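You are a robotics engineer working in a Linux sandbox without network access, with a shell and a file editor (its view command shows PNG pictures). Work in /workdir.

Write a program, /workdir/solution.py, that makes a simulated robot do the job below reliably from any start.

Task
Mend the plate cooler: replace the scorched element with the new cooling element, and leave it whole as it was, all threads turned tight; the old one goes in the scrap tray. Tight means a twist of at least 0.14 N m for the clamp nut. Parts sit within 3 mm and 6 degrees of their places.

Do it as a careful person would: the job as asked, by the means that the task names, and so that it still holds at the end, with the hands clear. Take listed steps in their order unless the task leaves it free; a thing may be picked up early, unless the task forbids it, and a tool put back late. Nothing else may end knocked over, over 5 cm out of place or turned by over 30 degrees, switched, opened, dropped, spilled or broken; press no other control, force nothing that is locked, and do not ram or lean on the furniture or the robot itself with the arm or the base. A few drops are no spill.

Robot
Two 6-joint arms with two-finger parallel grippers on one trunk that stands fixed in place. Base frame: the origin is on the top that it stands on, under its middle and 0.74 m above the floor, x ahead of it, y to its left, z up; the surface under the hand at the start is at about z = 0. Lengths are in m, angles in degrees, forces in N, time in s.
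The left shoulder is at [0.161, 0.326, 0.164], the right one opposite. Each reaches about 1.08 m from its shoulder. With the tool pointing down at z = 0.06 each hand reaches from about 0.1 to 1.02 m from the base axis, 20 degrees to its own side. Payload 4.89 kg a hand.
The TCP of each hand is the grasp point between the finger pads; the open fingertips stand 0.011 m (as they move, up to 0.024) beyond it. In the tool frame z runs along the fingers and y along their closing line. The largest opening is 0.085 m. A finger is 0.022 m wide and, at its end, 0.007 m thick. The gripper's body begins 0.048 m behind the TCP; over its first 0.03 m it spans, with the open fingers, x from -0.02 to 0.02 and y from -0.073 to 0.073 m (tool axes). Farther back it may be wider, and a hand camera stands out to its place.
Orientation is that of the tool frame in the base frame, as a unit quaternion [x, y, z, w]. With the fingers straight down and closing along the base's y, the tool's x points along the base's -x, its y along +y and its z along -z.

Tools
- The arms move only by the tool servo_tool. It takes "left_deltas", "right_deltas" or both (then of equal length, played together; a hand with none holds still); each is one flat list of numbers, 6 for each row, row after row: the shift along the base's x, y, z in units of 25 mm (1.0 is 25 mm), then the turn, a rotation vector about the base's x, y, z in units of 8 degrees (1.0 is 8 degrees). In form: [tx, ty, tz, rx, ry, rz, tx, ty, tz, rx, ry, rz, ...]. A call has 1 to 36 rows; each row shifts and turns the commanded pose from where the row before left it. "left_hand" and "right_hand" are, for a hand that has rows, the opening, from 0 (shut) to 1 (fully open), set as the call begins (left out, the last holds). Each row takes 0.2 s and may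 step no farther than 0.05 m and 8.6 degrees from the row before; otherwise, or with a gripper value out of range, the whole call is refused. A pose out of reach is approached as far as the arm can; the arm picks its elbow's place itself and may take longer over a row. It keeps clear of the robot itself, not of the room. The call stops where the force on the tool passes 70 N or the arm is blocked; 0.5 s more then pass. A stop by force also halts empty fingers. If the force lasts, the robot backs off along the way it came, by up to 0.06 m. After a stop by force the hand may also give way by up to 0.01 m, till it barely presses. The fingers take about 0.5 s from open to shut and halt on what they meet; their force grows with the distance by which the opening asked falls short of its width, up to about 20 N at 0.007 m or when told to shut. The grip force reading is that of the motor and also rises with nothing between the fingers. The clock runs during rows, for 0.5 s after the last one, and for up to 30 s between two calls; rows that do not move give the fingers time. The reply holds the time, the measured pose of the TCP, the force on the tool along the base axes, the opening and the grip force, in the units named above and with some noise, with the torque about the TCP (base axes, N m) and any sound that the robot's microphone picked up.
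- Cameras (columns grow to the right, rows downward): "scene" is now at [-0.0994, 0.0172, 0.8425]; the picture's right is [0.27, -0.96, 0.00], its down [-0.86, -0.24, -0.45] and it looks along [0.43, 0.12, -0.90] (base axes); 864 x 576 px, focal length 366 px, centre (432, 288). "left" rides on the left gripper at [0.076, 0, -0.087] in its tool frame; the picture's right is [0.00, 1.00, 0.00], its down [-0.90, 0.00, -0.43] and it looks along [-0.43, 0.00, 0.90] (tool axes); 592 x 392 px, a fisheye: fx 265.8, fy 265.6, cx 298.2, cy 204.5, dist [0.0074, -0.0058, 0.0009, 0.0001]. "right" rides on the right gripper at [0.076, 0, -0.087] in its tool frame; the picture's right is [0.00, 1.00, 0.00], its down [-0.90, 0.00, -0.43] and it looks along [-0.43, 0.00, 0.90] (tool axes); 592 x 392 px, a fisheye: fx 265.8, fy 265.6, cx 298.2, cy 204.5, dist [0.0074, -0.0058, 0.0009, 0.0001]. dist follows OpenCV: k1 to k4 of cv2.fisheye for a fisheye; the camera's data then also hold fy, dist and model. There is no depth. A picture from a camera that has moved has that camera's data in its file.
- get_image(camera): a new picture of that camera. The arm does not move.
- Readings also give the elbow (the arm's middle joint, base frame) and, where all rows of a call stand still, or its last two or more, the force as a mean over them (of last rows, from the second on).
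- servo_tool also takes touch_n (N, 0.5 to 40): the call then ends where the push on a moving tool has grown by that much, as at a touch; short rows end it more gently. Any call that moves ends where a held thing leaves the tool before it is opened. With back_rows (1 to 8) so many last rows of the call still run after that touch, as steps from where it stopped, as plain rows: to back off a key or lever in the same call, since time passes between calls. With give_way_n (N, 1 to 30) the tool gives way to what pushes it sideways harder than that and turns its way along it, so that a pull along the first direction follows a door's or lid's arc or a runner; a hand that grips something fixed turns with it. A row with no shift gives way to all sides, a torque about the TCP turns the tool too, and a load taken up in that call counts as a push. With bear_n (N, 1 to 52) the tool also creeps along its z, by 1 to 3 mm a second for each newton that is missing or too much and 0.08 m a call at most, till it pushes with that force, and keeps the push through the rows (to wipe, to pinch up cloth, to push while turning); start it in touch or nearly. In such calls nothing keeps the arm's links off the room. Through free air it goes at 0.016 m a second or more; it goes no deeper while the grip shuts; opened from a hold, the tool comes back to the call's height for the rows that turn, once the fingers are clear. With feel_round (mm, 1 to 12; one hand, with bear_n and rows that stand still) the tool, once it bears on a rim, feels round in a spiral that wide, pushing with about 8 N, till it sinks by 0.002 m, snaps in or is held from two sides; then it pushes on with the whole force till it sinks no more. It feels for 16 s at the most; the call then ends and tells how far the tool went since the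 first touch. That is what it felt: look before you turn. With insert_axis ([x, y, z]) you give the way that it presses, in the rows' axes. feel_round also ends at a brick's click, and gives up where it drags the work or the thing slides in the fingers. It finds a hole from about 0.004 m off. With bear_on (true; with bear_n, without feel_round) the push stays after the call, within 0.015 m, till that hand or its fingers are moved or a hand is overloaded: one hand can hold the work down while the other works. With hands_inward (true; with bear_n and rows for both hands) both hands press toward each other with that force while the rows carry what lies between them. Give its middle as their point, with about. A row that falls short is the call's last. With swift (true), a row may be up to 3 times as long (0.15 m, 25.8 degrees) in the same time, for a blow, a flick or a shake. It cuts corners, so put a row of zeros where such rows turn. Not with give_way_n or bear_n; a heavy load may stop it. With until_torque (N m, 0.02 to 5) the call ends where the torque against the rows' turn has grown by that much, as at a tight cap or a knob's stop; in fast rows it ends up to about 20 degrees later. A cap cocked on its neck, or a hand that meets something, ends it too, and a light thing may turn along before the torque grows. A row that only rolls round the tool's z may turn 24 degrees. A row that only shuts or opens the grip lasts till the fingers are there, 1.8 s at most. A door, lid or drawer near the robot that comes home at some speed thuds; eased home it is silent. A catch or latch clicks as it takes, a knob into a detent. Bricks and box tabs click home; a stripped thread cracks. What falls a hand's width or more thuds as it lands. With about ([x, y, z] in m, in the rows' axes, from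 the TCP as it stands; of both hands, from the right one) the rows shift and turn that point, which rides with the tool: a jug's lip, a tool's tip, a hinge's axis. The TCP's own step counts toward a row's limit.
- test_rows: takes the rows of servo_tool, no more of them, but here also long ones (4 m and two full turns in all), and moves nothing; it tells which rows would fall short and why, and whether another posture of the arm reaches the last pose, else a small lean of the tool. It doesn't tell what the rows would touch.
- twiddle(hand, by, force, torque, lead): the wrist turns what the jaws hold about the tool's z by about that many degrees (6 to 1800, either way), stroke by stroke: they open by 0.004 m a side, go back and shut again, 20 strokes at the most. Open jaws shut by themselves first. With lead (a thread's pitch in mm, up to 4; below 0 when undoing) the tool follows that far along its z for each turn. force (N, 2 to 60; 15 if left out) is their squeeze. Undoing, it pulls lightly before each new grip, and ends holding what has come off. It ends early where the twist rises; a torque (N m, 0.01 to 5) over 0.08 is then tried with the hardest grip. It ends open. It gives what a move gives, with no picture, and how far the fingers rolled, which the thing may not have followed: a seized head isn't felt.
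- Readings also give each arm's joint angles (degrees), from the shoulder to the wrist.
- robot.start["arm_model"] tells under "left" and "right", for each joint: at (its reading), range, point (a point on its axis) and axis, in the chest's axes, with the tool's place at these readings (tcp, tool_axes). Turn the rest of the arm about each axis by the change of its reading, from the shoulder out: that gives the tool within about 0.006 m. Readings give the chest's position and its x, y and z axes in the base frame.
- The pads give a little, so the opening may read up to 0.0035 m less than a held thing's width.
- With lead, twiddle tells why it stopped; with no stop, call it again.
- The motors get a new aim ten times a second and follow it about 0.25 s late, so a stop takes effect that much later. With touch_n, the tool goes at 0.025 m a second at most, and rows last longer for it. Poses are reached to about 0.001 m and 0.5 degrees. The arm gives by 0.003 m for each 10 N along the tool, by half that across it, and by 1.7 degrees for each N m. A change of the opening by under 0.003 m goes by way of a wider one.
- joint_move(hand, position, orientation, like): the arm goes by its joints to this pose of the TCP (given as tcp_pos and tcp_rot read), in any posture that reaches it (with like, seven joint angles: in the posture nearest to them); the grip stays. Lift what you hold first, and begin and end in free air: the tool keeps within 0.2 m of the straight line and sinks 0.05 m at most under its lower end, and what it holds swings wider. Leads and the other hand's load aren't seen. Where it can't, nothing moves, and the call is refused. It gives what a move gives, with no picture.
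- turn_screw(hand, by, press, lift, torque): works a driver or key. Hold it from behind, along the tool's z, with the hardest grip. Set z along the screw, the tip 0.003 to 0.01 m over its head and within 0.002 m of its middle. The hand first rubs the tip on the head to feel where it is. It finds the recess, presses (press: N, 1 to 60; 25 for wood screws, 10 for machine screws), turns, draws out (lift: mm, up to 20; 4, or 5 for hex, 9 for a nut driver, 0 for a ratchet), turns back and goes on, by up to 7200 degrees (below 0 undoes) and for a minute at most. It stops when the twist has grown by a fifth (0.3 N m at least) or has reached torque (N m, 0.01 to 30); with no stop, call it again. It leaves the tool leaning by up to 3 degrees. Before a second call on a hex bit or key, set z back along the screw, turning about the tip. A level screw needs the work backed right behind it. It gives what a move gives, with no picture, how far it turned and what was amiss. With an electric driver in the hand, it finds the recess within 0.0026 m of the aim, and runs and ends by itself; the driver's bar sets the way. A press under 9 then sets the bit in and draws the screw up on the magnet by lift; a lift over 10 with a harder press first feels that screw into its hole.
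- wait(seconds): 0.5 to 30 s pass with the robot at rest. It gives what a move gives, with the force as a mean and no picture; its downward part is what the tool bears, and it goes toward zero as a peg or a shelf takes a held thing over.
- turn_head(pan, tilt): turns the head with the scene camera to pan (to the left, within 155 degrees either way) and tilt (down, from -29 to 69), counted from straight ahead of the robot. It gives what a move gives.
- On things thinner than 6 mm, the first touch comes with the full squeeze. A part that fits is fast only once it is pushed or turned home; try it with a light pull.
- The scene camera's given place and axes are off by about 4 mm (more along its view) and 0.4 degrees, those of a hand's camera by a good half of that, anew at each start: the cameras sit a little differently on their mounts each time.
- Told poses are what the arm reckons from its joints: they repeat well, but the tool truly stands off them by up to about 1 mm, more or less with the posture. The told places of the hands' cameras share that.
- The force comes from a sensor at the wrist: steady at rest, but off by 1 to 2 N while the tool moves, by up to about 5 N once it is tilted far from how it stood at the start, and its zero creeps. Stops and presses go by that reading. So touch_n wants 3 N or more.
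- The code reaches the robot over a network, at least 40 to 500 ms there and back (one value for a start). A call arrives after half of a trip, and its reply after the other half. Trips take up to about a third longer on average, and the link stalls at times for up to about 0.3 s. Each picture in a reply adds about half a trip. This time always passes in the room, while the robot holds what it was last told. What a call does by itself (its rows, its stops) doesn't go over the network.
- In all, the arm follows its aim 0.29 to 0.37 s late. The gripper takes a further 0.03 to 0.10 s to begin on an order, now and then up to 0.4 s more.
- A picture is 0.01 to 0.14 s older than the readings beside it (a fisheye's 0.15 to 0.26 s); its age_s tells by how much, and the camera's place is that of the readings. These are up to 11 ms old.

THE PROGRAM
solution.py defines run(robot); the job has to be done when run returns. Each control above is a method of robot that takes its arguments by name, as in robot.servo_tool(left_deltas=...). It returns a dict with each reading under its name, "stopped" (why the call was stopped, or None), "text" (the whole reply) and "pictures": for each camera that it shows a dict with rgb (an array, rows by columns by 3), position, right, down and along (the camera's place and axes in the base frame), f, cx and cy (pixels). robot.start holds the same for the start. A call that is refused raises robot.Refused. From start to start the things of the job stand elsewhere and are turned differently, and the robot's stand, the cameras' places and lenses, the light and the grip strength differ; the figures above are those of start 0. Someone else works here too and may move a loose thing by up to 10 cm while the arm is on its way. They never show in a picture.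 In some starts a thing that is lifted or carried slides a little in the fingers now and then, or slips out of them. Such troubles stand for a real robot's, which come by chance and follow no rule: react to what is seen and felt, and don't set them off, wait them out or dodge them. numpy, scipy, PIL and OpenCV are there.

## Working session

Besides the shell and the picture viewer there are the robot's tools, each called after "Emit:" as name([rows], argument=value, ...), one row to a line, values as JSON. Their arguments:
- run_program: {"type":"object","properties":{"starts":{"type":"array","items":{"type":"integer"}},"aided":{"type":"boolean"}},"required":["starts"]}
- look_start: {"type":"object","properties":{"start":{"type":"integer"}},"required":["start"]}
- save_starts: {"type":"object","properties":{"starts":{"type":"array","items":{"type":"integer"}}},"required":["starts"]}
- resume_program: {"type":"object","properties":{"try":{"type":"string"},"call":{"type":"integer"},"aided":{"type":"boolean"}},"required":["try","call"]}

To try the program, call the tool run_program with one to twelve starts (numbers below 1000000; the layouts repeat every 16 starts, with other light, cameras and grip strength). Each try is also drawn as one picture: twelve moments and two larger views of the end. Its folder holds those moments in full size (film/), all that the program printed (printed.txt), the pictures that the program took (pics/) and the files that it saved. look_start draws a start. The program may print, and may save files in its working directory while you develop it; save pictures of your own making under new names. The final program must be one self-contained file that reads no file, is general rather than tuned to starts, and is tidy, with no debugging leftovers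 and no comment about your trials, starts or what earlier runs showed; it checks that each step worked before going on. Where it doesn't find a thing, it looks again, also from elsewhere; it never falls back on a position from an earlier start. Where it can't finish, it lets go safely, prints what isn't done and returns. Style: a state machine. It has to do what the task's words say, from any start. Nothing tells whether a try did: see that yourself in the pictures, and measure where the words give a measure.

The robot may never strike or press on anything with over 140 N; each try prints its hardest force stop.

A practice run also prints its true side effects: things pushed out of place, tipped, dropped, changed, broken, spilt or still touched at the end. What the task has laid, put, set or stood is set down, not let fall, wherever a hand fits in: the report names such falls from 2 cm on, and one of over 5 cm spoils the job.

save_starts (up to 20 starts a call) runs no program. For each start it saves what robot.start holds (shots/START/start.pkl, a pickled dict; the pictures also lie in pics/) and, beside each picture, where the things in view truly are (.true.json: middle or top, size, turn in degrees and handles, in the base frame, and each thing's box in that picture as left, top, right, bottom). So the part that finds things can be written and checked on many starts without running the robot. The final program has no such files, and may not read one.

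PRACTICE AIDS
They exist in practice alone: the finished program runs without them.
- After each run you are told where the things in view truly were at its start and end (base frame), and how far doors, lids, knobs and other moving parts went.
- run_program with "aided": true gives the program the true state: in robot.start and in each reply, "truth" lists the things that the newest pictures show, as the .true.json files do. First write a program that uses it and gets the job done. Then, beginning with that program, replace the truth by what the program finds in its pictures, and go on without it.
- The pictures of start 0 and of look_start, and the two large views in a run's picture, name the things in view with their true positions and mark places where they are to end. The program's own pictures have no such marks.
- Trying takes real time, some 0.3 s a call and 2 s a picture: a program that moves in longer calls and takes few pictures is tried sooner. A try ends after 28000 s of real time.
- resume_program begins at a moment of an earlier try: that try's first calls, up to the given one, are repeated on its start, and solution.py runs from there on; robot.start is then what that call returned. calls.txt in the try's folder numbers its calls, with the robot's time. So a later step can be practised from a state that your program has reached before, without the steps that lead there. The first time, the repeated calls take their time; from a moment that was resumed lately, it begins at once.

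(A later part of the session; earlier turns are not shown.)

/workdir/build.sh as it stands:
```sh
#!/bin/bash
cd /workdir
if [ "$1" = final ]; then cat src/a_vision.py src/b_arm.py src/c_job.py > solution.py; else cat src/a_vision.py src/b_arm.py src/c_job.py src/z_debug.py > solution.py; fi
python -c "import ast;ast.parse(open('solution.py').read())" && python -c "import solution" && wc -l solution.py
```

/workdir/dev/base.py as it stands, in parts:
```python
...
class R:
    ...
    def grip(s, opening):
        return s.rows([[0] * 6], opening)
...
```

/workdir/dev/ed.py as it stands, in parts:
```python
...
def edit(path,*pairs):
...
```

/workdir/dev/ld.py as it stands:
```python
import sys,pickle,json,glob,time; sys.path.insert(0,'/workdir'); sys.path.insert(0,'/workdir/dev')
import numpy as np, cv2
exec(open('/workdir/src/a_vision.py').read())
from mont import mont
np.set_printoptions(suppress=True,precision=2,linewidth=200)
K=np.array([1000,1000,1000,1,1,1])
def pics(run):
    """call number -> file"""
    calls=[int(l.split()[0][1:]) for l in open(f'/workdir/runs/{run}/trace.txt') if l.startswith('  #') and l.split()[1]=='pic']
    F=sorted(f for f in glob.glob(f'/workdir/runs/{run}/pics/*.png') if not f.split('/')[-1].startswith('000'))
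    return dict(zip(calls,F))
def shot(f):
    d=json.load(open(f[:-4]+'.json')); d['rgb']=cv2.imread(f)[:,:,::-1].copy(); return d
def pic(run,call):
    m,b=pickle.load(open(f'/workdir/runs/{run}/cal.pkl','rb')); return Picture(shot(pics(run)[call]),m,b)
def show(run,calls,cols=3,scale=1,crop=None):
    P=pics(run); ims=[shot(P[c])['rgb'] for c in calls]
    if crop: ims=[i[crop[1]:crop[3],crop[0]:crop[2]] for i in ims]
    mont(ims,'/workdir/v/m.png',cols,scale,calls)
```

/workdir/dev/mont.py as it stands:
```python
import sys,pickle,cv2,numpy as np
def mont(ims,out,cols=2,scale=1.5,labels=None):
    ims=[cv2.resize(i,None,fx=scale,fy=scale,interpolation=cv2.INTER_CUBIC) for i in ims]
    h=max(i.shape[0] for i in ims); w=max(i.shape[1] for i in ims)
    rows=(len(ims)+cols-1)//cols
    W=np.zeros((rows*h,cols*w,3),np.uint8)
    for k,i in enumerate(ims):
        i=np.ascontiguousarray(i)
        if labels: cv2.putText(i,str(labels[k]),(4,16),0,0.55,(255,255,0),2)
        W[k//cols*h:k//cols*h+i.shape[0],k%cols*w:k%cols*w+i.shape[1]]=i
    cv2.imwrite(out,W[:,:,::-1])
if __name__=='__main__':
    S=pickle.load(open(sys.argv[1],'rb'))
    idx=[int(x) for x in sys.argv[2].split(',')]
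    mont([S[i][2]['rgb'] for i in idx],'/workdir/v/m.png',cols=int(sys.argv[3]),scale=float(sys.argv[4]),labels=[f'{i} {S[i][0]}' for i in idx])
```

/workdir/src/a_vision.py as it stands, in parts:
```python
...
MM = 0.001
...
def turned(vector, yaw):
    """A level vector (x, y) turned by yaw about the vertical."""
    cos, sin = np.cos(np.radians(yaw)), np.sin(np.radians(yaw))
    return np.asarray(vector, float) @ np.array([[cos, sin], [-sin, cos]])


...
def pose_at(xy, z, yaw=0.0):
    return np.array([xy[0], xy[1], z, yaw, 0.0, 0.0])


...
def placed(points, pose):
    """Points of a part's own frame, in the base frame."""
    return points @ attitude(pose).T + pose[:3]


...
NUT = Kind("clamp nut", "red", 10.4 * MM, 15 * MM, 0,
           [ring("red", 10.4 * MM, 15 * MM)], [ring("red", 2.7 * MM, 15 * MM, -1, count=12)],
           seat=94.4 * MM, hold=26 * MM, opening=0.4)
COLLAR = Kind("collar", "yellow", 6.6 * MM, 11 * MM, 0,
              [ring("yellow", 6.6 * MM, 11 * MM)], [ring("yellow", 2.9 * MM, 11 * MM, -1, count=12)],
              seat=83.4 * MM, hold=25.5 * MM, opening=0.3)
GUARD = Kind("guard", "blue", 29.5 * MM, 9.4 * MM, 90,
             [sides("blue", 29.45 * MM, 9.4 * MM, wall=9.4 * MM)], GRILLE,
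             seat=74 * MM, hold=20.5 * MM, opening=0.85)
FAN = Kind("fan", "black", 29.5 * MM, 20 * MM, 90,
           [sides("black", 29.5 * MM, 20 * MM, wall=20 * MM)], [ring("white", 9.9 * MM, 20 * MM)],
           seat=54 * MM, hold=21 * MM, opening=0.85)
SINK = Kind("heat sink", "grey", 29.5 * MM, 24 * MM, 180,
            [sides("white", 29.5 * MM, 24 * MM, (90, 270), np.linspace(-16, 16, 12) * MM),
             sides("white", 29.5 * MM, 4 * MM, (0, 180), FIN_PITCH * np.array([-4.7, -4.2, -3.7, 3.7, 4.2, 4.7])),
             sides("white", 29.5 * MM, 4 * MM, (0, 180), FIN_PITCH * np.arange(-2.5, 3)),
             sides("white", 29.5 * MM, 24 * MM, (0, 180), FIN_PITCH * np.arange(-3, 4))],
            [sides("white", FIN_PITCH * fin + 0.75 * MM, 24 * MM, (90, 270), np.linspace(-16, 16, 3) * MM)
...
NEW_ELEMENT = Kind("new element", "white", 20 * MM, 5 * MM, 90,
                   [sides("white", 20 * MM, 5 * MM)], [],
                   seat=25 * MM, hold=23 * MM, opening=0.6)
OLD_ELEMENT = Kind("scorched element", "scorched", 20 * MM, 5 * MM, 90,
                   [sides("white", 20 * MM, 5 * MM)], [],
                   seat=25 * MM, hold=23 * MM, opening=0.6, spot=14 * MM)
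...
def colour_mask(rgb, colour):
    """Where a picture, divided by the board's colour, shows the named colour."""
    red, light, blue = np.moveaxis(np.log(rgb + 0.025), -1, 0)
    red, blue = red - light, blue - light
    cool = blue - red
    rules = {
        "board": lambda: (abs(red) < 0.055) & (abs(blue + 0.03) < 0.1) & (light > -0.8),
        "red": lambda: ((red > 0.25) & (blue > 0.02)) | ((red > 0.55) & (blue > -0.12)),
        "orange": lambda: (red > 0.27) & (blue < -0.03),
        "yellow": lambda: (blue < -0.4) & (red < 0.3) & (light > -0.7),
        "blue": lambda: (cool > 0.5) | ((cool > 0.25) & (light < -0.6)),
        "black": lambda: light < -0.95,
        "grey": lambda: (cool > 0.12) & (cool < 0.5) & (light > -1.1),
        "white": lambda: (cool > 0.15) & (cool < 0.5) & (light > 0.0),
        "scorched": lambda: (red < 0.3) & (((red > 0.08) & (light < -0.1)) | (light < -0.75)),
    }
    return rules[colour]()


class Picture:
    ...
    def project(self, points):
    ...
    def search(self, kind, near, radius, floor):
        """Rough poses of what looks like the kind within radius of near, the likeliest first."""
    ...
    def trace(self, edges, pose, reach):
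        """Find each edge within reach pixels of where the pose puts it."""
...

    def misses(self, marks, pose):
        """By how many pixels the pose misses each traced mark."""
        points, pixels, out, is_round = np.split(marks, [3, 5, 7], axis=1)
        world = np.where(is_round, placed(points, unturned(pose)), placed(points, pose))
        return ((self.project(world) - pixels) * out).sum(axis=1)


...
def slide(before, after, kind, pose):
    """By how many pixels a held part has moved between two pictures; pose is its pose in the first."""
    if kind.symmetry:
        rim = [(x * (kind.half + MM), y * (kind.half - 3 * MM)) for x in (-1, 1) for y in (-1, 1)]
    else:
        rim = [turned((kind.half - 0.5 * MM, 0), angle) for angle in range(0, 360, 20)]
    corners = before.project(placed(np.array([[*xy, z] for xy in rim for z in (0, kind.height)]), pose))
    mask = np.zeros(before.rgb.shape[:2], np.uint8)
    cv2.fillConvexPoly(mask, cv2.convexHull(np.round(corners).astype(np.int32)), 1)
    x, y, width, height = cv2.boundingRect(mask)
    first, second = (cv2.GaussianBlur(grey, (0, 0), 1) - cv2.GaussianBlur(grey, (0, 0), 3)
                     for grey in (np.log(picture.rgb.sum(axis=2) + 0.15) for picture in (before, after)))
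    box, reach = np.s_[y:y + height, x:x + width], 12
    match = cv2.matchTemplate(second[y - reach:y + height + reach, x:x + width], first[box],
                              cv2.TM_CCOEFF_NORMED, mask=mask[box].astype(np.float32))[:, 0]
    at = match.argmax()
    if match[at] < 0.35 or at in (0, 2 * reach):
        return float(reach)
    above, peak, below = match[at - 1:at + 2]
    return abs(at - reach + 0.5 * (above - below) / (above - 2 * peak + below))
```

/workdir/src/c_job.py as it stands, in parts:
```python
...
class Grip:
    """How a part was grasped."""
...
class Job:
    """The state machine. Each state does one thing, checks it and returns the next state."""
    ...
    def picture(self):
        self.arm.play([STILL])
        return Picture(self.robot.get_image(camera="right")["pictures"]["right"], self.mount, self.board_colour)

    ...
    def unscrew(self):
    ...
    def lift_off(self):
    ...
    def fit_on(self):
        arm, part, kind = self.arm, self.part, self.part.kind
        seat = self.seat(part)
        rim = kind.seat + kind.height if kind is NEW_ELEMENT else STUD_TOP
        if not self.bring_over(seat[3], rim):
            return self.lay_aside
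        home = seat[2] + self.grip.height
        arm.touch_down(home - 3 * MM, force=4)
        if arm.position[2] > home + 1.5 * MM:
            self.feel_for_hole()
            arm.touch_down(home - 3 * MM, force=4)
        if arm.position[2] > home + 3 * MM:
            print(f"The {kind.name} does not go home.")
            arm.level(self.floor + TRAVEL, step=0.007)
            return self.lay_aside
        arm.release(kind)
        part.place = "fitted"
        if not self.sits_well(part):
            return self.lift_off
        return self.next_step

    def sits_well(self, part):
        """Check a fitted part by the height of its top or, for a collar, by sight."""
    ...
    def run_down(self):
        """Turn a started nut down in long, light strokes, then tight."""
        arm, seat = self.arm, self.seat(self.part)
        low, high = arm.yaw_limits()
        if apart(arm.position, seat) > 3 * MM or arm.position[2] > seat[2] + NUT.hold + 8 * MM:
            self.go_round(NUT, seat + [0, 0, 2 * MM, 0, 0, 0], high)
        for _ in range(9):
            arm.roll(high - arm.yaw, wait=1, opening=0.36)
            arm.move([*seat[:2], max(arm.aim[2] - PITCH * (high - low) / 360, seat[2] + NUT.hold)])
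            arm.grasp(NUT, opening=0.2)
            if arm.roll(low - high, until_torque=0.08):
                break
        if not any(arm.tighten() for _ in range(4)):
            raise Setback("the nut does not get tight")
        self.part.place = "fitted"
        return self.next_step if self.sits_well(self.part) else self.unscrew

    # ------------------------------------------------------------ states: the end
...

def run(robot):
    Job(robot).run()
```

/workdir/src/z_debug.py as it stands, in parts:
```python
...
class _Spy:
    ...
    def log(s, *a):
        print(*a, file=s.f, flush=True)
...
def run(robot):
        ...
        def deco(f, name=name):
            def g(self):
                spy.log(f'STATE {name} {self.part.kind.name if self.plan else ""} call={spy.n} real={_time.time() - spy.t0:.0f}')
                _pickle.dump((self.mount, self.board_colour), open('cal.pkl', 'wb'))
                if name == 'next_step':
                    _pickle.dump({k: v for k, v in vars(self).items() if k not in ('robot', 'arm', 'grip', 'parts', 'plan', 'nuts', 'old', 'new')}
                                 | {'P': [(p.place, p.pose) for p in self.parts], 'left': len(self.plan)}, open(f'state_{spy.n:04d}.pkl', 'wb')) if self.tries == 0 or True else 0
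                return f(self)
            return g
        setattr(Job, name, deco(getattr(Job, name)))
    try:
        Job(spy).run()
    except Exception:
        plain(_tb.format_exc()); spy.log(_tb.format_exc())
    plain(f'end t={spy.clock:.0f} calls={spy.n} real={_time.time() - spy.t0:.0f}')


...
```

View /workdir/v/m.png

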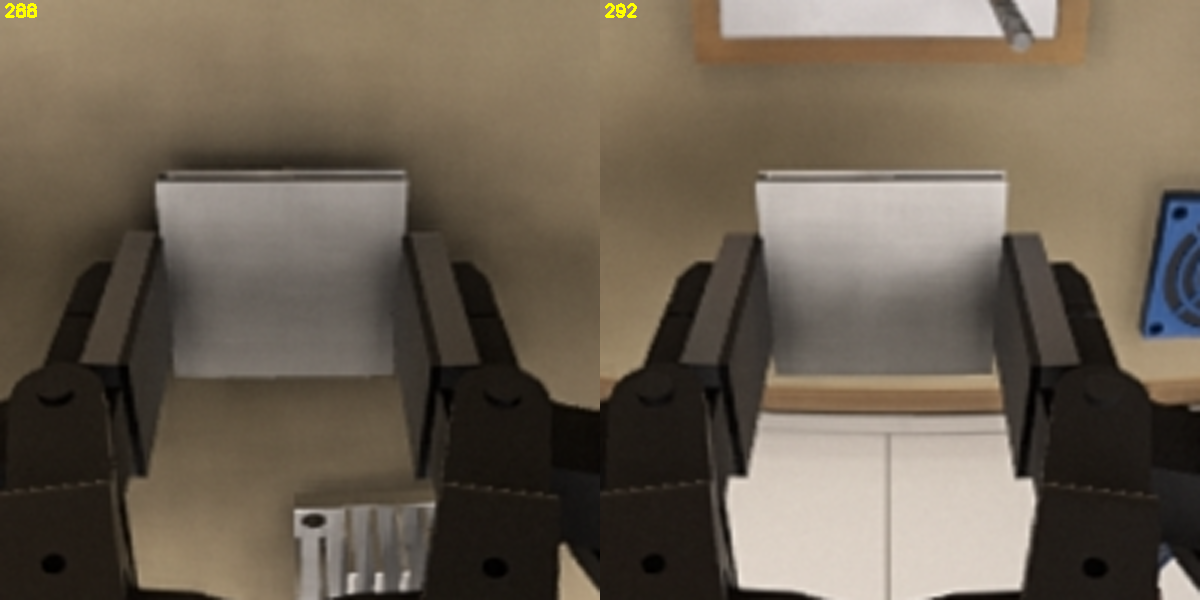

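```bash
cd /workdir; cat > dev/sl.py <<'E'
from ld import *
import re
KINDS={k.name:k for k in (NUT,COLLAR,GUARD,FAN,SINK,NEW_ELEMENT)}
def pairs(run):
    L=open(f'/workdir/runs/{run}/trace.txt').read().split('\n'); out=[]; last=None; lastp=None; st=None; grip=None
    for l in L:
        m=re.match(r'  #(\d+) pic',l)
        if m: last=int(m[1]); continue
        m=re.search(r' p=\[([^\]]*)\]',l)
        if m: lastp=np.array(m[1].split(),float)/1000
        if l.startswith('STATE'):
            s=l.split()[1]
            if s in('fit_on','start_nut') and st=='pick_up': grip=(last,lastp)
            elif s in('fit_on','start_nut'): grip=None
            st=s
        m=re.match(r'    slide (.*) ([\d.]+)$',l)
        if m and grip: out.append((KINDS[m[1]],grip[0],last,grip[1],float(m[2])))
    return out
def relief(picture):
    logs = cv2.GaussianBlur(np.log(picture.rgb + 0.05), (0, 0), 0.8)
    return np.sqrt(np.linalg.norm(cv2.Sobel(logs, -1, 0, 1), axis=2))
def slide2(before, after, kind, pose):
    if kind.symmetry:
        rim = [(x * (kind.half + MM), y * (kind.half - 3 * MM)) for x in (-1, 1) for y in (-1, 1)]
    else:
        rim = [turned((kind.half - 0.5 * MM, 0), angle) for angle in range(0, 360, 20)]
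    corners = before.project(placed(np.array([[*xy, z] for xy in rim for z in (0, kind.height)]), pose))
    mask = np.zeros(before.rgb.shape[:2], np.uint8)
    cv2.fillConvexPoly(mask, cv2.convexHull(np.round(corners).astype(np.int32)), 1)
    x, y, width, height = cv2.boundingRect(mask)
    first, second = relief(before), relief(after)
    box, reach = np.s_[y:y + height, x:x + width], 12
    match = cv2.matchTemplate(second[y - reach:y + height + reach, x:x + width], first[box],
                              cv2.TM_CCOEFF_NORMED, mask=mask[box].astype(np.float32))[:, 0]
    at = match.argmax()
    if at in (0, 2 * reach): return float(reach),match[at]
    above, peak, below = match[at - 1:at + 2]
    return at - reach + 0.5 * (above - below) / (above - 2 * peak + below), peak, np.sort(match[abs(np.arange(25)-at)>2])[-1]
if __name__=='__main__':
  for run in sys.argv[1:]:
    for kind,a,b,p,old in pairs(run):
        A,B=pic(run,a),pic(run,b)
        r=A.told_axes[0]; yaw=np.degrees(np.arctan2(-r[0],r[1]))
        print(run,kind.name,a,b,old,np.round(slide2(A,B,kind,pose_at(p,p[2]-kind.hold,yaw)),2))
E
python dev/sl.py 012_start2 012_start7
```

```text
012_start2 new element 289 293 0.12 [0.13 0.74 0.37]
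012_start2 heat sink 315 320 0.06 [-0.    0.76  0.53]
012_start2 fan 340 345 0.06 [0.07 0.82 0.22]
012_start2 guard 365 370 0.1 [-0.05  0.92  0.27]
012_start2 collar 391 396 0.1 [-0.12  0.84  0.32]
012_start2 collar 413 418 0.2 [0.02 0.81 0.35]
012_start2 collar 457 462 0.15 [-0.06  0.83  0.32]
012_start2 collar 501 506 0.2 [0.02 0.76 0.29]
012_start7 new element 288 292 4.63 [-0.01  0.86  0.48]
012_start7 new element 310 314 0.95 [0.35 0.57 0.44]
012_start7 heat sink 336 341 0.15 [-0.06  0.68  0.5 ]
012_start7 fan 359 364 0.07 [0.11 0.82 0.24]
012_start7 guard 382 387 0.08 [-0.07  0.93  0.26]
012_start7 collar 406 411 0.02 [-0.09  0.87  0.26]
012_start7 collar 426 431 0.0 [-0.13  0.82  0.38]
012_start7 collar 468 473 0.06 [-0.01  0.85  0.3 ]
012_start7 collar 510 515 0.07 [-0.04  0.84  0.24]
```

```bash
cd /workdir; cat dev/ed.py; cat > dev/e1.py <<'E'
import sys; sys.path.insert(0,'/workdir/dev')
from ed import edit
edit('a_vision.py',
 ('''(blue < -0.4) & (red < 0.3) & (light > -0.7)''','''(blue < -0.25) & (red < 0.25) & (light > -0.7)'''),
 ('''    first, second = (cv2.GaussianBlur(grey, (0, 0), 1) - cv2.GaussianBlur(grey, (0, 0), 3)
                     for grey in (np.log(picture.rgb.sum(axis=2) + 0.15) for picture in (before, after)))
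''','''    first, second = before.relief(), after.relief()
'''),
 ('''    def misses(self, marks, pose):''','''    def relief(self):
        """How strongly the colour changes from row to row, whichever way."""
        logs = cv2.GaussianBlur(np.log(self.rgb + 0.05), (0, 0), 0.8)
        return np.sqrt(np.linalg.norm(cv2.Sobel(logs, -1, 0, 1), axis=2))

    def misses(self, marks, pose):'''))
edit('c_job.py',
 ('''        if not self.sits_well(part):
            return self.lift_off
''','''        if not self.sits_well(part):
            self.lift_off()
            return self.lay_aside
'''),
 ('''        return self.next_step if self.sits_well(self.part) else self.unscrew
''','''        if not self.sits_well(self.part):
            self.unscrew()
            return self.lay_aside
        return self.next_step
'''))
E
python dev/e1.py
python - <<'E'
s=open('/workdir/src/z_debug.py').read()
a=s.index("                if name == 'next_step':"); b=s.index("                return f(self)")
s=s[:a]+"""                _states[spy.n] = _freeze(self)
                open('states.pkl', 'wb').write(_pickle.dumps(_states))
"""+s[b:]
s=s.replace("""def run(robot):
    spy""","""_states = {}
_KINDS = {k.name: k for k in (NUT, COLLAR, GUARD, FAN, SINK, NEW_ELEMENT, OLD_ELEMENT)}


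def _freeze(job):
    d = {k: v for k, v in vars(job).items() if k not in ('robot', 'arm', 'grip', 'parts', 'plan', 'nuts', 'old', 'new', 'places', 'free')}
    d = _pickle.loads(_pickle.dumps(d))
    if job.free is not None: d['free'] = (np.packbits(job.free), job.free.shape, job.places[0, 0].copy(), job.places[1, 0] - job.places[0, 0], job.places[0, 1] - job.places[0, 0])
    d['P'] = [{k: (v.copy() if hasattr(v, 'copy') else v) for k, v in vars(p).items() if k != 'kind'} for p in job.parts]
    d['plan'] = [(job.parts.index(p), g) for p, g in job.plan]
    a = job.arm
    d['A'] = dict(aim=a.aim, target=a.target, yaw=a.yaw, turn=a.turn.as_quat(), load=a.load and a.load.name, start={k: job.robot.start[k] for k in ('arm_model', 'chest position')})
    if job.grip: d['G'] = {k: v for k, v in vars(job.grip).items() if k != 'picture'}
    return d


def _thaw(job, d):
    A = d.pop('A'); a = job.arm
    a.aim, a.target, a.yaw, a.turn, a.load = A['aim'], A['target'], A['yaw'], Rotation.from_quat(A['turn']), _KINDS.get(A['load'])
    for p, v in zip(job.parts, d.pop('P')): vars(p).update(v)
    job.plan = [(job.parts[i], g) for i, g in d.pop('plan')]
    if 'free' in d:
        bits, shape, o, u, v = d.pop('free')
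        job.free = np.unpackbits(bits)[:shape[0] * shape[1]].reshape(shape) > 0
        job.places = o + np.arange(shape[0])[:, None, None] * u + np.arange(shape[1])[None, :, None] * v
    if 'G' in d:
        job.grip = Grip.__new__(Grip); vars(job.grip).update(d.pop('G')); job.grip.picture = job.picture() if a.load else None
    vars(job).update(d)


def run(robot):
    spy""")
s=s.replace("""        Job(spy).run()
""","""        if '_RESUME' in G:
            d = _pickle.loads(_RESUME); spy.start = {**d['A']['start'], **robot.start}; spy.n = _RESUME_CALL
            job = Job(spy); _thaw(job, d); job.make_room = getattr(job, _RESUME_STATE)
            job.run()
        else:
            Job(spy).run()
""")
open('/workdir/src/z_debug.py','w').write(s)
E
cat > resume.sh <<'E'
#!/bin/bash
# ./resume.sh RUN CALL [STATE] : dev build that starts from a saved state
cd /workdir; ./build.sh
python - "$@" <<'P'
import sys,pickle
d=pickle.load(open(f'/workdir/runs/{sys.argv[1]}/states.pkl','rb'))[int(sys.argv[2])]
open('/workdir/solution.py','a').write(f"\n_RESUME={pickle.dumps(d)!r}\n_RESUME_CALL={sys.argv[2]}\n_RESUME_STATE={(sys.argv[3:] or ['next_step'])[0]!r}\n")
P
E
chmod +x resume.sh; ./build.sh; nproc
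```

```text
import sys
def edit(path,*pairs):
    p='/workdir/src/'+path; s=open(p).read()
    for a,b in pairs:
        if isinstance(a,tuple):
            i=s.index(a[0]); j=s.index(a[1],i+1); s=s[:i]+b+s[j:]
        else:
            assert s.count(a)==1,(s.count(a),a); s=s.replace(a,b)
    open(p,'w').write(s)
1185 solution.py
2
```

Emit:
run_program(starts=[20,21,22,23,24,25], aided=true)

```text
start 20: the program ran to its end; ended at 969 s after 534 calls; force stops 0; side effects: none; picture: runs/013_start20/film.png
truly, at the start (base frame, m): cooling element middle [0.265, 0.36, 0.022], turned -90.0 degrees; heat sink middle [0.3, 0.17, 0.053], turned -90.0 degrees; square fan middle [0.3, 0.17, 0.075], turned -90.0 degrees; filter guard middle [0.3, 0.17, 0.09], turned -90.0 degrees; stud collar middle [0.325, 0.195, 0.1], turned -90.0 degrees; stud collar middle [0.275, 0.145, 0.1], turned -90.0 degrees; clamp nut middle [0.325, 0.195, 0.113], turned -90.0 degrees; clamp nut middle [0.275, 0.145, 0.113], turned -90.0 degrees; scrap tray top [0.27, -0.05, 0.015], turned 90.0 degrees; cold plate middle [0.3, 0.17, 0.062], turned -90.0 degrees; beige project board middle [0.34, 0.17, 0.01], turned -90.0 degrees; cooler leaflet middle [0.613, 0.158, 0.133], turned -90.0 degrees; scrap tray middle [0.27, -0.05, 0.02], turned -90.0 degrees; grey work sock middle [0.39, 0.701, 0.003], its own corners (two of the hem, then the upper outer ends) [[0.575, 0.649, 0.006], [0.391, 0.79, 0.001], [0.189, 0.693, 0.002], [0.227, 0.622, 0.005]], the middle of its top edge [0.413, 0.689, 0.002], 100% lying open; grey work sock middle [0.39, 0.826, 0.003], its own corners (two of the hem, then the upper outer ends) [[0.575, 0.774, 0.006], [0.391, 0.915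, 0.001], [0.189, 0.818, 0.002], [0.227, 0.747, 0.005]], the middle of its top edge [0.413, 0.814, 0.002], 100% lying open
truly, at the end (base frame, m): cooling element middle [0.3, 0.17, 0.039], turned -91.0 degrees; heat sink middle [0.3, 0.17, 0.054], turned -91.0 degrees; square fan middle [0.3, 0.17, 0.075], turned -91.0 degrees; filter guard middle [0.299, 0.17, 0.09], turned -91.0 degrees; stud collar middle [0.325, 0.195, 0.1], turned -63.0 degrees; stud collar middle [0.273, 0.145, 0.1], turned 7.0 degrees; clamp nut middle [0.325, 0.195, 0.113], turned -57.0 degrees; clamp nut middle [0.275, 0.145, 0.113], turned 14.0 degrees; scorched element middle [0.27, -0.05, 0.017], turned -90.0 degrees; scrap tray top [0.27, -0.05, 0.015], turned 90.0 degrees; scrap tray middle [0.27, -0.05, 0.02], turned -90.0 degrees; cold plate middle [0.3, 0.17, 0.062], turned -91.0 degrees; beige project board middle [0.34, 0.17, 0.01], turned -90.0 degrees; orange t-shirt middle [0.363, -0.357, 0.048], its own corners (two of the hem, then the upper outer ends) [[0.354, -0.263, 0.007], [0.382, -0.367, 0.006], [0.233, -0.277, 0.016], [0.422, -0.287, 0.005]], the middle of its top edge [0.33, -0.467, 0.009], 12% lying open; cooler leaflet middle [0.613, 0.158, 0.133], turned -90.0 degrees
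[533] The cooler is mended.
end t=969 calls=534 real=1098

start 21: the program ran to its end; ended at 1019 s after 539 calls; force stops 0; side effects: none; picture: runs/013_start21/film.png
truly, at the start (base frame, m): cooling element middle [0.215, 0.31, 0.022], turned -90.0 degrees; heat sink middle [0.25, 0.12, 0.053], turned -90.0 degrees; square fan middle [0.25, 0.12, 0.075], turned -90.0 degrees; filter guard middle [0.25, 0.12, 0.09], turned -90.0 degrees; stud collar middle [0.275, 0.145, 0.1], turned -90.0 degrees; stud collar middle [0.225, 0.095, 0.1], turned -90.0 degrees; clamp nut middle [0.275, 0.145, 0.113], turned -90.0 degrees; clamp nut middle [0.225, 0.095, 0.113], turned -90.0 degrees; scrap tray top [0.22, -0.1, 0.015], turned 90.0 degrees; orange t-shirt middle [0.333, -0.411, 0.046], its own corners (two of the hem, then the upper outer ends) [[0.326, -0.315, 0.008], [0.352, -0.421, 0.006], [0.202, -0.329, 0.016], [0.395, -0.341, 0.005]], the middle of its top edge [0.296, -0.521, 0.008], 12% lying open; washing basket middle [0.308, -0.527, 0.043], turned 178.0 degrees; scrap tray middle [0.22, -0.1, 0.02], turned -90.0 degrees; grey work sock middle [0.341, 0.651, 0.003], its own corners (two of the hem, then the upper outer ends) [[0.525, 0.599, 0.006], [0.341, 0.74, 0.001], [0.139, 0.643, 0.002], [0.177, 0.572, 0.005]], the middle of its top edge [0.363, 0.639, 0.002], 100% lying open; cooler leaflet middle [0.565, 0.12, 0.133], turned -90.0 degrees
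truly, at the end (base frame, m): cooling element middle [0.25, 0.121, 0.039], turned -90.0 degrees; heat sink middle [0.251, 0.12, 0.054], turned -91.0 degrees; square fan middle [0.25, 0.121, 0.075], turned -90.0 degrees; filter guard middle [0.249, 0.12, 0.09], turned -90.0 degrees; stud collar middle [0.275, 0.145, 0.1], turned -42.0 degrees; stud collar middle [0.224, 0.096, 0.1], turned -44.0 degrees; clamp nut middle [0.275, 0.145, 0.113], turned -116.0 degrees; clamp nut middle [0.225, 0.096, 0.113], turned -28.0 degrees; scorched element middle [0.221, -0.099, 0.017], turned -89.0 degrees; scrap tray top [0.22, -0.1, 0.015], turned 90.0 degrees; scrap tray middle [0.22, -0.1, 0.02], turned -90.0 degrees; cold plate middle [0.25, 0.121, 0.062], turned -90.0 degrees; beige project board middle [0.29, 0.12, 0.01], turned -90.0 degrees; orange t-shirt middle [0.333, -0.411, 0.046], its own corners (two of the hem, then the upper outer ends) [[0.326, -0.315, 0.008], [0.352, -0.421, 0.006], [0.202, -0.329, 0.016], [0.395, -0.341, 0.005]], the middle of its top edge [0.296, -0.521, 0.008], 12% lying open; cooler leaflet middle [0.565, 0.12, 0.133], turned -90.0 degrees; green wiping cloth middle [0.017, 0.776, 0.02], its own corners [[-0.006, 0.851, 0.01], [-0.076, 0.706, 0.005], [0.106, 0.707, 0.014], [0.085, 0.851, 0.042]], 30% lying open
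[538] The cooler is mended.
end t=1018 calls=539 real=1269

start 22: the program ran to its end; ended at 1129 s after 588 calls; force stops 0; side effects: none; picture: runs/013_start22/film.png
truly, at the start (base frame, m): cooling element middle [0.265, 0.36, 0.022], turned -90.0 degrees; heat sink middle [0.3, 0.17, 0.053], turned -90.0 degrees; square fan middle [0.3, 0.17, 0.075], turned -90.0 degrees; filter guard middle [0.3, 0.17, 0.09], turned -90.0 degrees; stud collar middle [0.325, 0.195, 0.1], turned -90.0 degrees; stud collar middle [0.275, 0.145, 0.1], turned -90.0 degrees; clamp nut middle [0.325, 0.195, 0.113], turned -90.0 degrees; clamp nut middle [0.275, 0.145, 0.113], turned -90.0 degrees; scrap tray top [0.27, -0.05, 0.015], turned 90.0 degrees; scrap tray middle [0.27, -0.05, 0.02], turned -90.0 degrees; cold plate middle [0.3, 0.17, 0.062], turned -90.0 degrees; cooler leaflet middle [0.615, 0.17, 0.133], turned -90.0 degrees; beige project board middle [0.34, 0.17, 0.01], turned -90.0 degrees; grey work sock middle [0.391, 0.701, 0.003], its own corners (two of the hem, then the upper outer ends) [[0.575, 0.649, 0.006], [0.391, 0.79, 0.001], [0.189, 0.693, 0.002], [0.227, 0.622, 0.005]], the middle of its top edge [0.413, 0.689, 0.002], 100% lying open
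truly, at the end (base frame, m): cooling element middle [0.3, 0.17, 0.039], turned -90.0 degrees; heat sink middle [0.301, 0.17, 0.054], turned -90.0 degrees; square fan middle [0.301, 0.17, 0.075], turned -90.0 degrees; filter guard middle [0.301, 0.17, 0.09], turned -90.0 degrees; stud collar middle [0.326, 0.195, 0.1], turned -49.0 degrees; stud collar middle [0.275, 0.144, 0.1], turned -53.0 degrees; clamp nut middle [0.325, 0.195, 0.113], turned -43.0 degrees; clamp nut middle [0.276, 0.145, 0.113], turned -21.0 degrees; scorched element middle [0.27, -0.049, 0.017], turned -90.0 degrees; scrap tray top [0.27, -0.05, 0.015], turned 90.0 degrees; scrap tray middle [0.27, -0.05, 0.02], turned -90.0 degrees; cold plate middle [0.301, 0.17, 0.062], turned -90.0 degrees; beige project board middle [0.34, 0.17, 0.01], turned -90.0 degrees; orange t-shirt middle [0.363, -0.357, 0.048], its own corners (two of the hem, then the upper outer ends) [[0.354, -0.263, 0.007], [0.382, -0.368, 0.006], [0.233, -0.277, 0.016], [0.422, -0.288, 0.005]], the middle of its top edge [0.33, -0.468, 0.009], 12% lying open; cooler leaflet middle [0.615, 0.17, 0.133], turned -90.0 degrees
[286] Trying again: the fingers did not meet the new element.
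[303] Trying again: the fingers did not meet the new element.
[320] Trying again: the fingers did not meet the new element.
[587] The cooler is mended.
end t=1129 calls=588 real=1267

start 23: the program ran to its end; ended at 950 s after 552 calls; force stops 0; side effects: none; picture: runs/013_start23/film.png
truly, at the start (base frame, m): cooling element middle [0.215, 0.31, 0.022], turned -90.0 degrees; heat sink middle [0.25, 0.12, 0.053], turned -90.0 degrees; square fan middle [0.25, 0.12, 0.075], turned -90.0 degrees; filter guard middle [0.25, 0.12, 0.09], turned -90.0 degrees; stud collar middle [0.275, 0.145, 0.1], turned -90.0 degrees; stud collar middle [0.225, 0.095, 0.1], turned -90.0 degrees; clamp nut middle [0.275, 0.145, 0.113], turned -90.0 degrees; clamp nut middle [0.225, 0.095, 0.113], turned -90.0 degrees; scrap tray top [0.22, -0.1, 0.015], turned 90.0 degrees; orange t-shirt middle [0.333, -0.411, 0.046], its own corners (two of the hem, then the upper outer ends) [[0.326, -0.315, 0.008], [0.352, -0.421, 0.006], [0.202, -0.329, 0.016], [0.395, -0.341, 0.005]], the middle of its top edge [0.296, -0.521, 0.008], 12% lying open; washing basket middle [0.308, -0.527, 0.043], turned 178.0 degrees; scrap tray middle [0.22, -0.1, 0.02], turned -90.0 degrees; grey work sock middle [0.341, 0.651, 0.003], its own corners (two of the hem, then the upper outer ends) [[0.525, 0.599, 0.006], [0.341, 0.74, 0.001], [0.139, 0.643, 0.002], [0.177, 0.572, 0.005]], the middle of its top edge [0.363, 0.639, 0.002], 100% lying open; cooler leaflet middle [0.565, 0.12, 0.133], turned -90.0 degrees
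truly, at the end (base frame, m): cooling element middle [0.249, 0.12, 0.039], turned -91.0 degrees; heat sink middle [0.249, 0.12, 0.054], turned -91.0 degrees; square fan middle [0.249, 0.12, 0.075], turned -91.0 degrees; filter guard middle [0.249, 0.12, 0.09], turned -91.0 degrees; stud collar middle [0.275, 0.144, 0.1], turned -64.0 degrees; stud collar middle [0.224, 0.095, 0.1], turned -18.0 degrees; clamp nut middle [0.275, 0.145, 0.113], turned -121.0 degrees; clamp nut middle [0.224, 0.095, 0.113], turned -27.0 degrees; scorched element middle [0.22, -0.1, 0.017], turned -89.0 degrees; scrap tray top [0.22, -0.1, 0.015], turned 90.0 degrees; scrap tray middle [0.22, -0.1, 0.02], turned -90.0 degrees; cold plate middle [0.25, 0.12, 0.062], turned -91.0 degrees; beige project board middle [0.29, 0.12, 0.01], turned -90.0 degrees; orange t-shirt middle [0.333, -0.411, 0.046], its own corners (two of the hem, then the upper outer ends) [[0.326, -0.315, 0.008], [0.352, -0.421, 0.006], [0.202, -0.329, 0.016], [0.395, -0.341, 0.005]], the middle of its top edge [0.296, -0.521, 0.008], 12% lying open; cooler leaflet middle [0.565, 0.12, 0.133], turned -90.0 degrees; green wiping cloth middle [0.017, 0.776, 0.02], its own corners [[-0.006, 0.851, 0.01], [-0.076, 0.706, 0.005], [0.106, 0.707, 0.014], [0.085, 0.851, 0.042]], 30% lying open
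[356] Trying again: the fingers did not meet the guard.
[551] The cooler is mended.
end t=950 calls=552 real=1172

start 24: the program ran to its end; ended at 1108 s after 644 calls; force stops 0; side effects: none; picture: runs/013_start24/film.png
truly, at the start (base frame, m): cooling element middle [0.265, 0.36, 0.022], turned -90.0 degrees; heat sink middle [0.3, 0.17, 0.053], turned -90.0 degrees; square fan middle [0.3, 0.17, 0.075], turned -90.0 degrees; filter guard middle [0.3, 0.17, 0.09], turned -90.0 degrees; stud collar middle [0.325, 0.195, 0.1], turned -90.0 degrees; stud collar middle [0.275, 0.145, 0.1], turned -90.0 degrees; clamp nut middle [0.325, 0.195, 0.113], turned -90.0 degrees; clamp nut middle [0.275, 0.145, 0.113], turned -90.0 degrees; scrap tray top [0.27, -0.05, 0.015], turned 90.0 degrees; grey work sock middle [0.39, 0.701, 0.003], its own corners (two of the hem, then the upper outer ends) [[0.575, 0.649, 0.006], [0.391, 0.79, 0.001], [0.189, 0.693, 0.002], [0.227, 0.622, 0.005]], the middle of its top edge [0.413, 0.689, 0.002], 100% lying open; scrap tray middle [0.27, -0.05, 0.02], turned -90.0 degrees; cold plate middle [0.3, 0.17, 0.062], turned -90.0 degrees; cooler leaflet middle [0.615, 0.17, 0.133], turned -90.0 degrees; beige project board middle [0.34, 0.17, 0.01], turned -90.0 degrees; grey work sock middle [0.39, 0.826, 0.003], its own corners (two of the hem, then the upper outer ends) [[0.575, 0.774, 0.006], [0.391, 0.915, 0.001], [0.189, 0.818, 0.002], [0.227, 0.747, 0.005]], the middle of its top edge [0.413, 0.814, 0.002], 100% lying open
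truly, at the end (base frame, m): cooling element middle [0.3, 0.171, 0.039], turned -91.0 degrees; heat sink middle [0.3, 0.171, 0.054], turned -91.0 degrees; square fan middle [0.3, 0.171, 0.075], turned -91.0 degrees; filter guard middle [0.3, 0.171, 0.09], turned -91.0 degrees; stud collar middle [0.325, 0.195, 0.1], turned -13.0 degrees; stud collar middle [0.274, 0.145, 0.1], turned -38.0 degrees; clamp nut middle [0.325, 0.195, 0.113], turned -61.0 degrees; clamp nut middle [0.275, 0.146, 0.113], turned 14.0 degrees; scorched element middle [0.27, -0.048, 0.017], turned -90.0 degrees; scrap tray top [0.27, -0.05, 0.015], turned 90.0 degrees; scrap tray middle [0.27, -0.05, 0.02], turned -90.0 degrees; cold plate middle [0.3, 0.171, 0.062], turned -91.0 degrees; beige project board middle [0.34, 0.171, 0.01], turned -90.0 degrees; orange t-shirt middle [0.363, -0.357, 0.048], its own corners (two of the hem, then the upper outer ends) [[0.354, -0.263, 0.007], [0.382, -0.367, 0.006], [0.233, -0.277, 0.016], [0.422, -0.287, 0.005]], the middle of its top edge [0.33, -0.467, 0.009], 12% lying open; cooler leaflet middle [0.615, 0.17, 0.133], turned -90.0 degrees
[285] Trying again: the fingers did not meet the new element.
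[300] Trying again: the fingers met something on their way round the new element.
[313] Trying again: the new element does not lie where it did.
[325] Trying again: the new element does not lie where it did.
[337] Trying again: the new element does not lie where it did.
[349] Trying again: the new element does not lie where it did.
[569] The clamp nut has slid in the fingers.
[643] The cooler is mended.
end t=1108 calls=644 real=1269

start 25: the program ran to its end; ended at 956 s after 532 calls; force stops 0; side effects: none; picture: runs/013_start25/film.png
truly, at the start (base frame, m): cooling element middle [0.265, 0.36, 0.022], turned -90.0 degrees; heat sink middle [0.3, 0.17, 0.053], turned -90.0 degrees; square fan middle [0.3, 0.17, 0.075], turned -90.0 degrees; filter guard middle [0.3, 0.17, 0.09], turned -90.0 degrees; stud collar middle [0.325, 0.195, 0.1], turned -90.0 degrees; stud collar middle [0.275, 0.145, 0.1], turned -90.0 degrees; clamp nut middle [0.325, 0.195, 0.113], turned -90.0 degrees; clamp nut middle [0.275, 0.145, 0.113], turned -90.0 degrees; scrap tray top [0.27, -0.05, 0.015], turned 90.0 degrees; grey work sock middle [0.391, 0.701, 0.003], its own corners (two of the hem, then the upper outer ends) [[0.575, 0.649, 0.006], [0.391, 0.79, 0.001], [0.189, 0.693, 0.002], [0.227, 0.622, 0.005]], the middle of its top edge [0.413, 0.689, 0.002], 100% lying open; scrap tray middle [0.27, -0.05, 0.02], turned -90.0 degrees; cold plate middle [0.3, 0.17, 0.062], turned -90.0 degrees; cooler leaflet middle [0.615, 0.17, 0.133], turned -90.0 degrees; beige project board middle [0.34, 0.17, 0.01], turned -90.0 degrees; grey work sock middle [0.391, 0.826, 0.003], its own corners (two of the hem, then the upper outer ends) [[0.575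, 0.774, 0.006], [0.391, 0.915, 0.001], [0.189, 0.818, 0.002], [0.227, 0.747, 0.005]], the middle of its top edge [0.413, 0.814, 0.002], 100% lying open; yellow duster middle [0.066, 0.671, 0.02], its own corners [[0.154, 0.72, 0.009], [-0.013, 0.765, 0.006], [-0.025, 0.604, 0.005], [0.156, 0.61, 0.005]], 32% lying open
truly, at the end (base frame, m): cooling element middle [0.3, 0.17, 0.039], turned -92.0 degrees; heat sink middle [0.301, 0.17, 0.054], turned -91.0 degrees; square fan middle [0.3, 0.17, 0.075], turned -91.0 degrees; filter guard middle [0.3, 0.17, 0.09], turned -91.0 degrees; stud collar middle [0.325, 0.194, 0.1], turned -59.0 degrees; stud collar middle [0.274, 0.145, 0.1], turned 4.0 degrees; clamp nut middle [0.325, 0.195, 0.113], turned -56.0 degrees; clamp nut middle [0.275, 0.145, 0.113], turned 0.0 degrees; scorched element middle [0.27, -0.05, 0.017], turned -90.0 degrees; scrap tray top [0.27, -0.05, 0.015], turned 90.0 degrees; scrap tray middle [0.27, -0.05, 0.02], turned -90.0 degrees; cold plate middle [0.3, 0.17, 0.062], turned -91.0 degrees; beige project board middle [0.34, 0.17, 0.01], turned -90.0 degrees; orange t-shirt middle [0.363, -0.357, 0.048], its own corners (two of the hem, then the upper outer ends) [[0.354, -0.263, 0.007], [0.382, -0.368, 0.006], [0.233, -0.277, 0.016], [0.422, -0.288, 0.005]], the middle of its top edge [0.33, -0.468, 0.009], 12% lying open; cooler leaflet middle [0.615, 0.17, 0.133], turned -90.0 degrees
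[531] The cooler is mended.
end t=956 calls=532 real=1096
```

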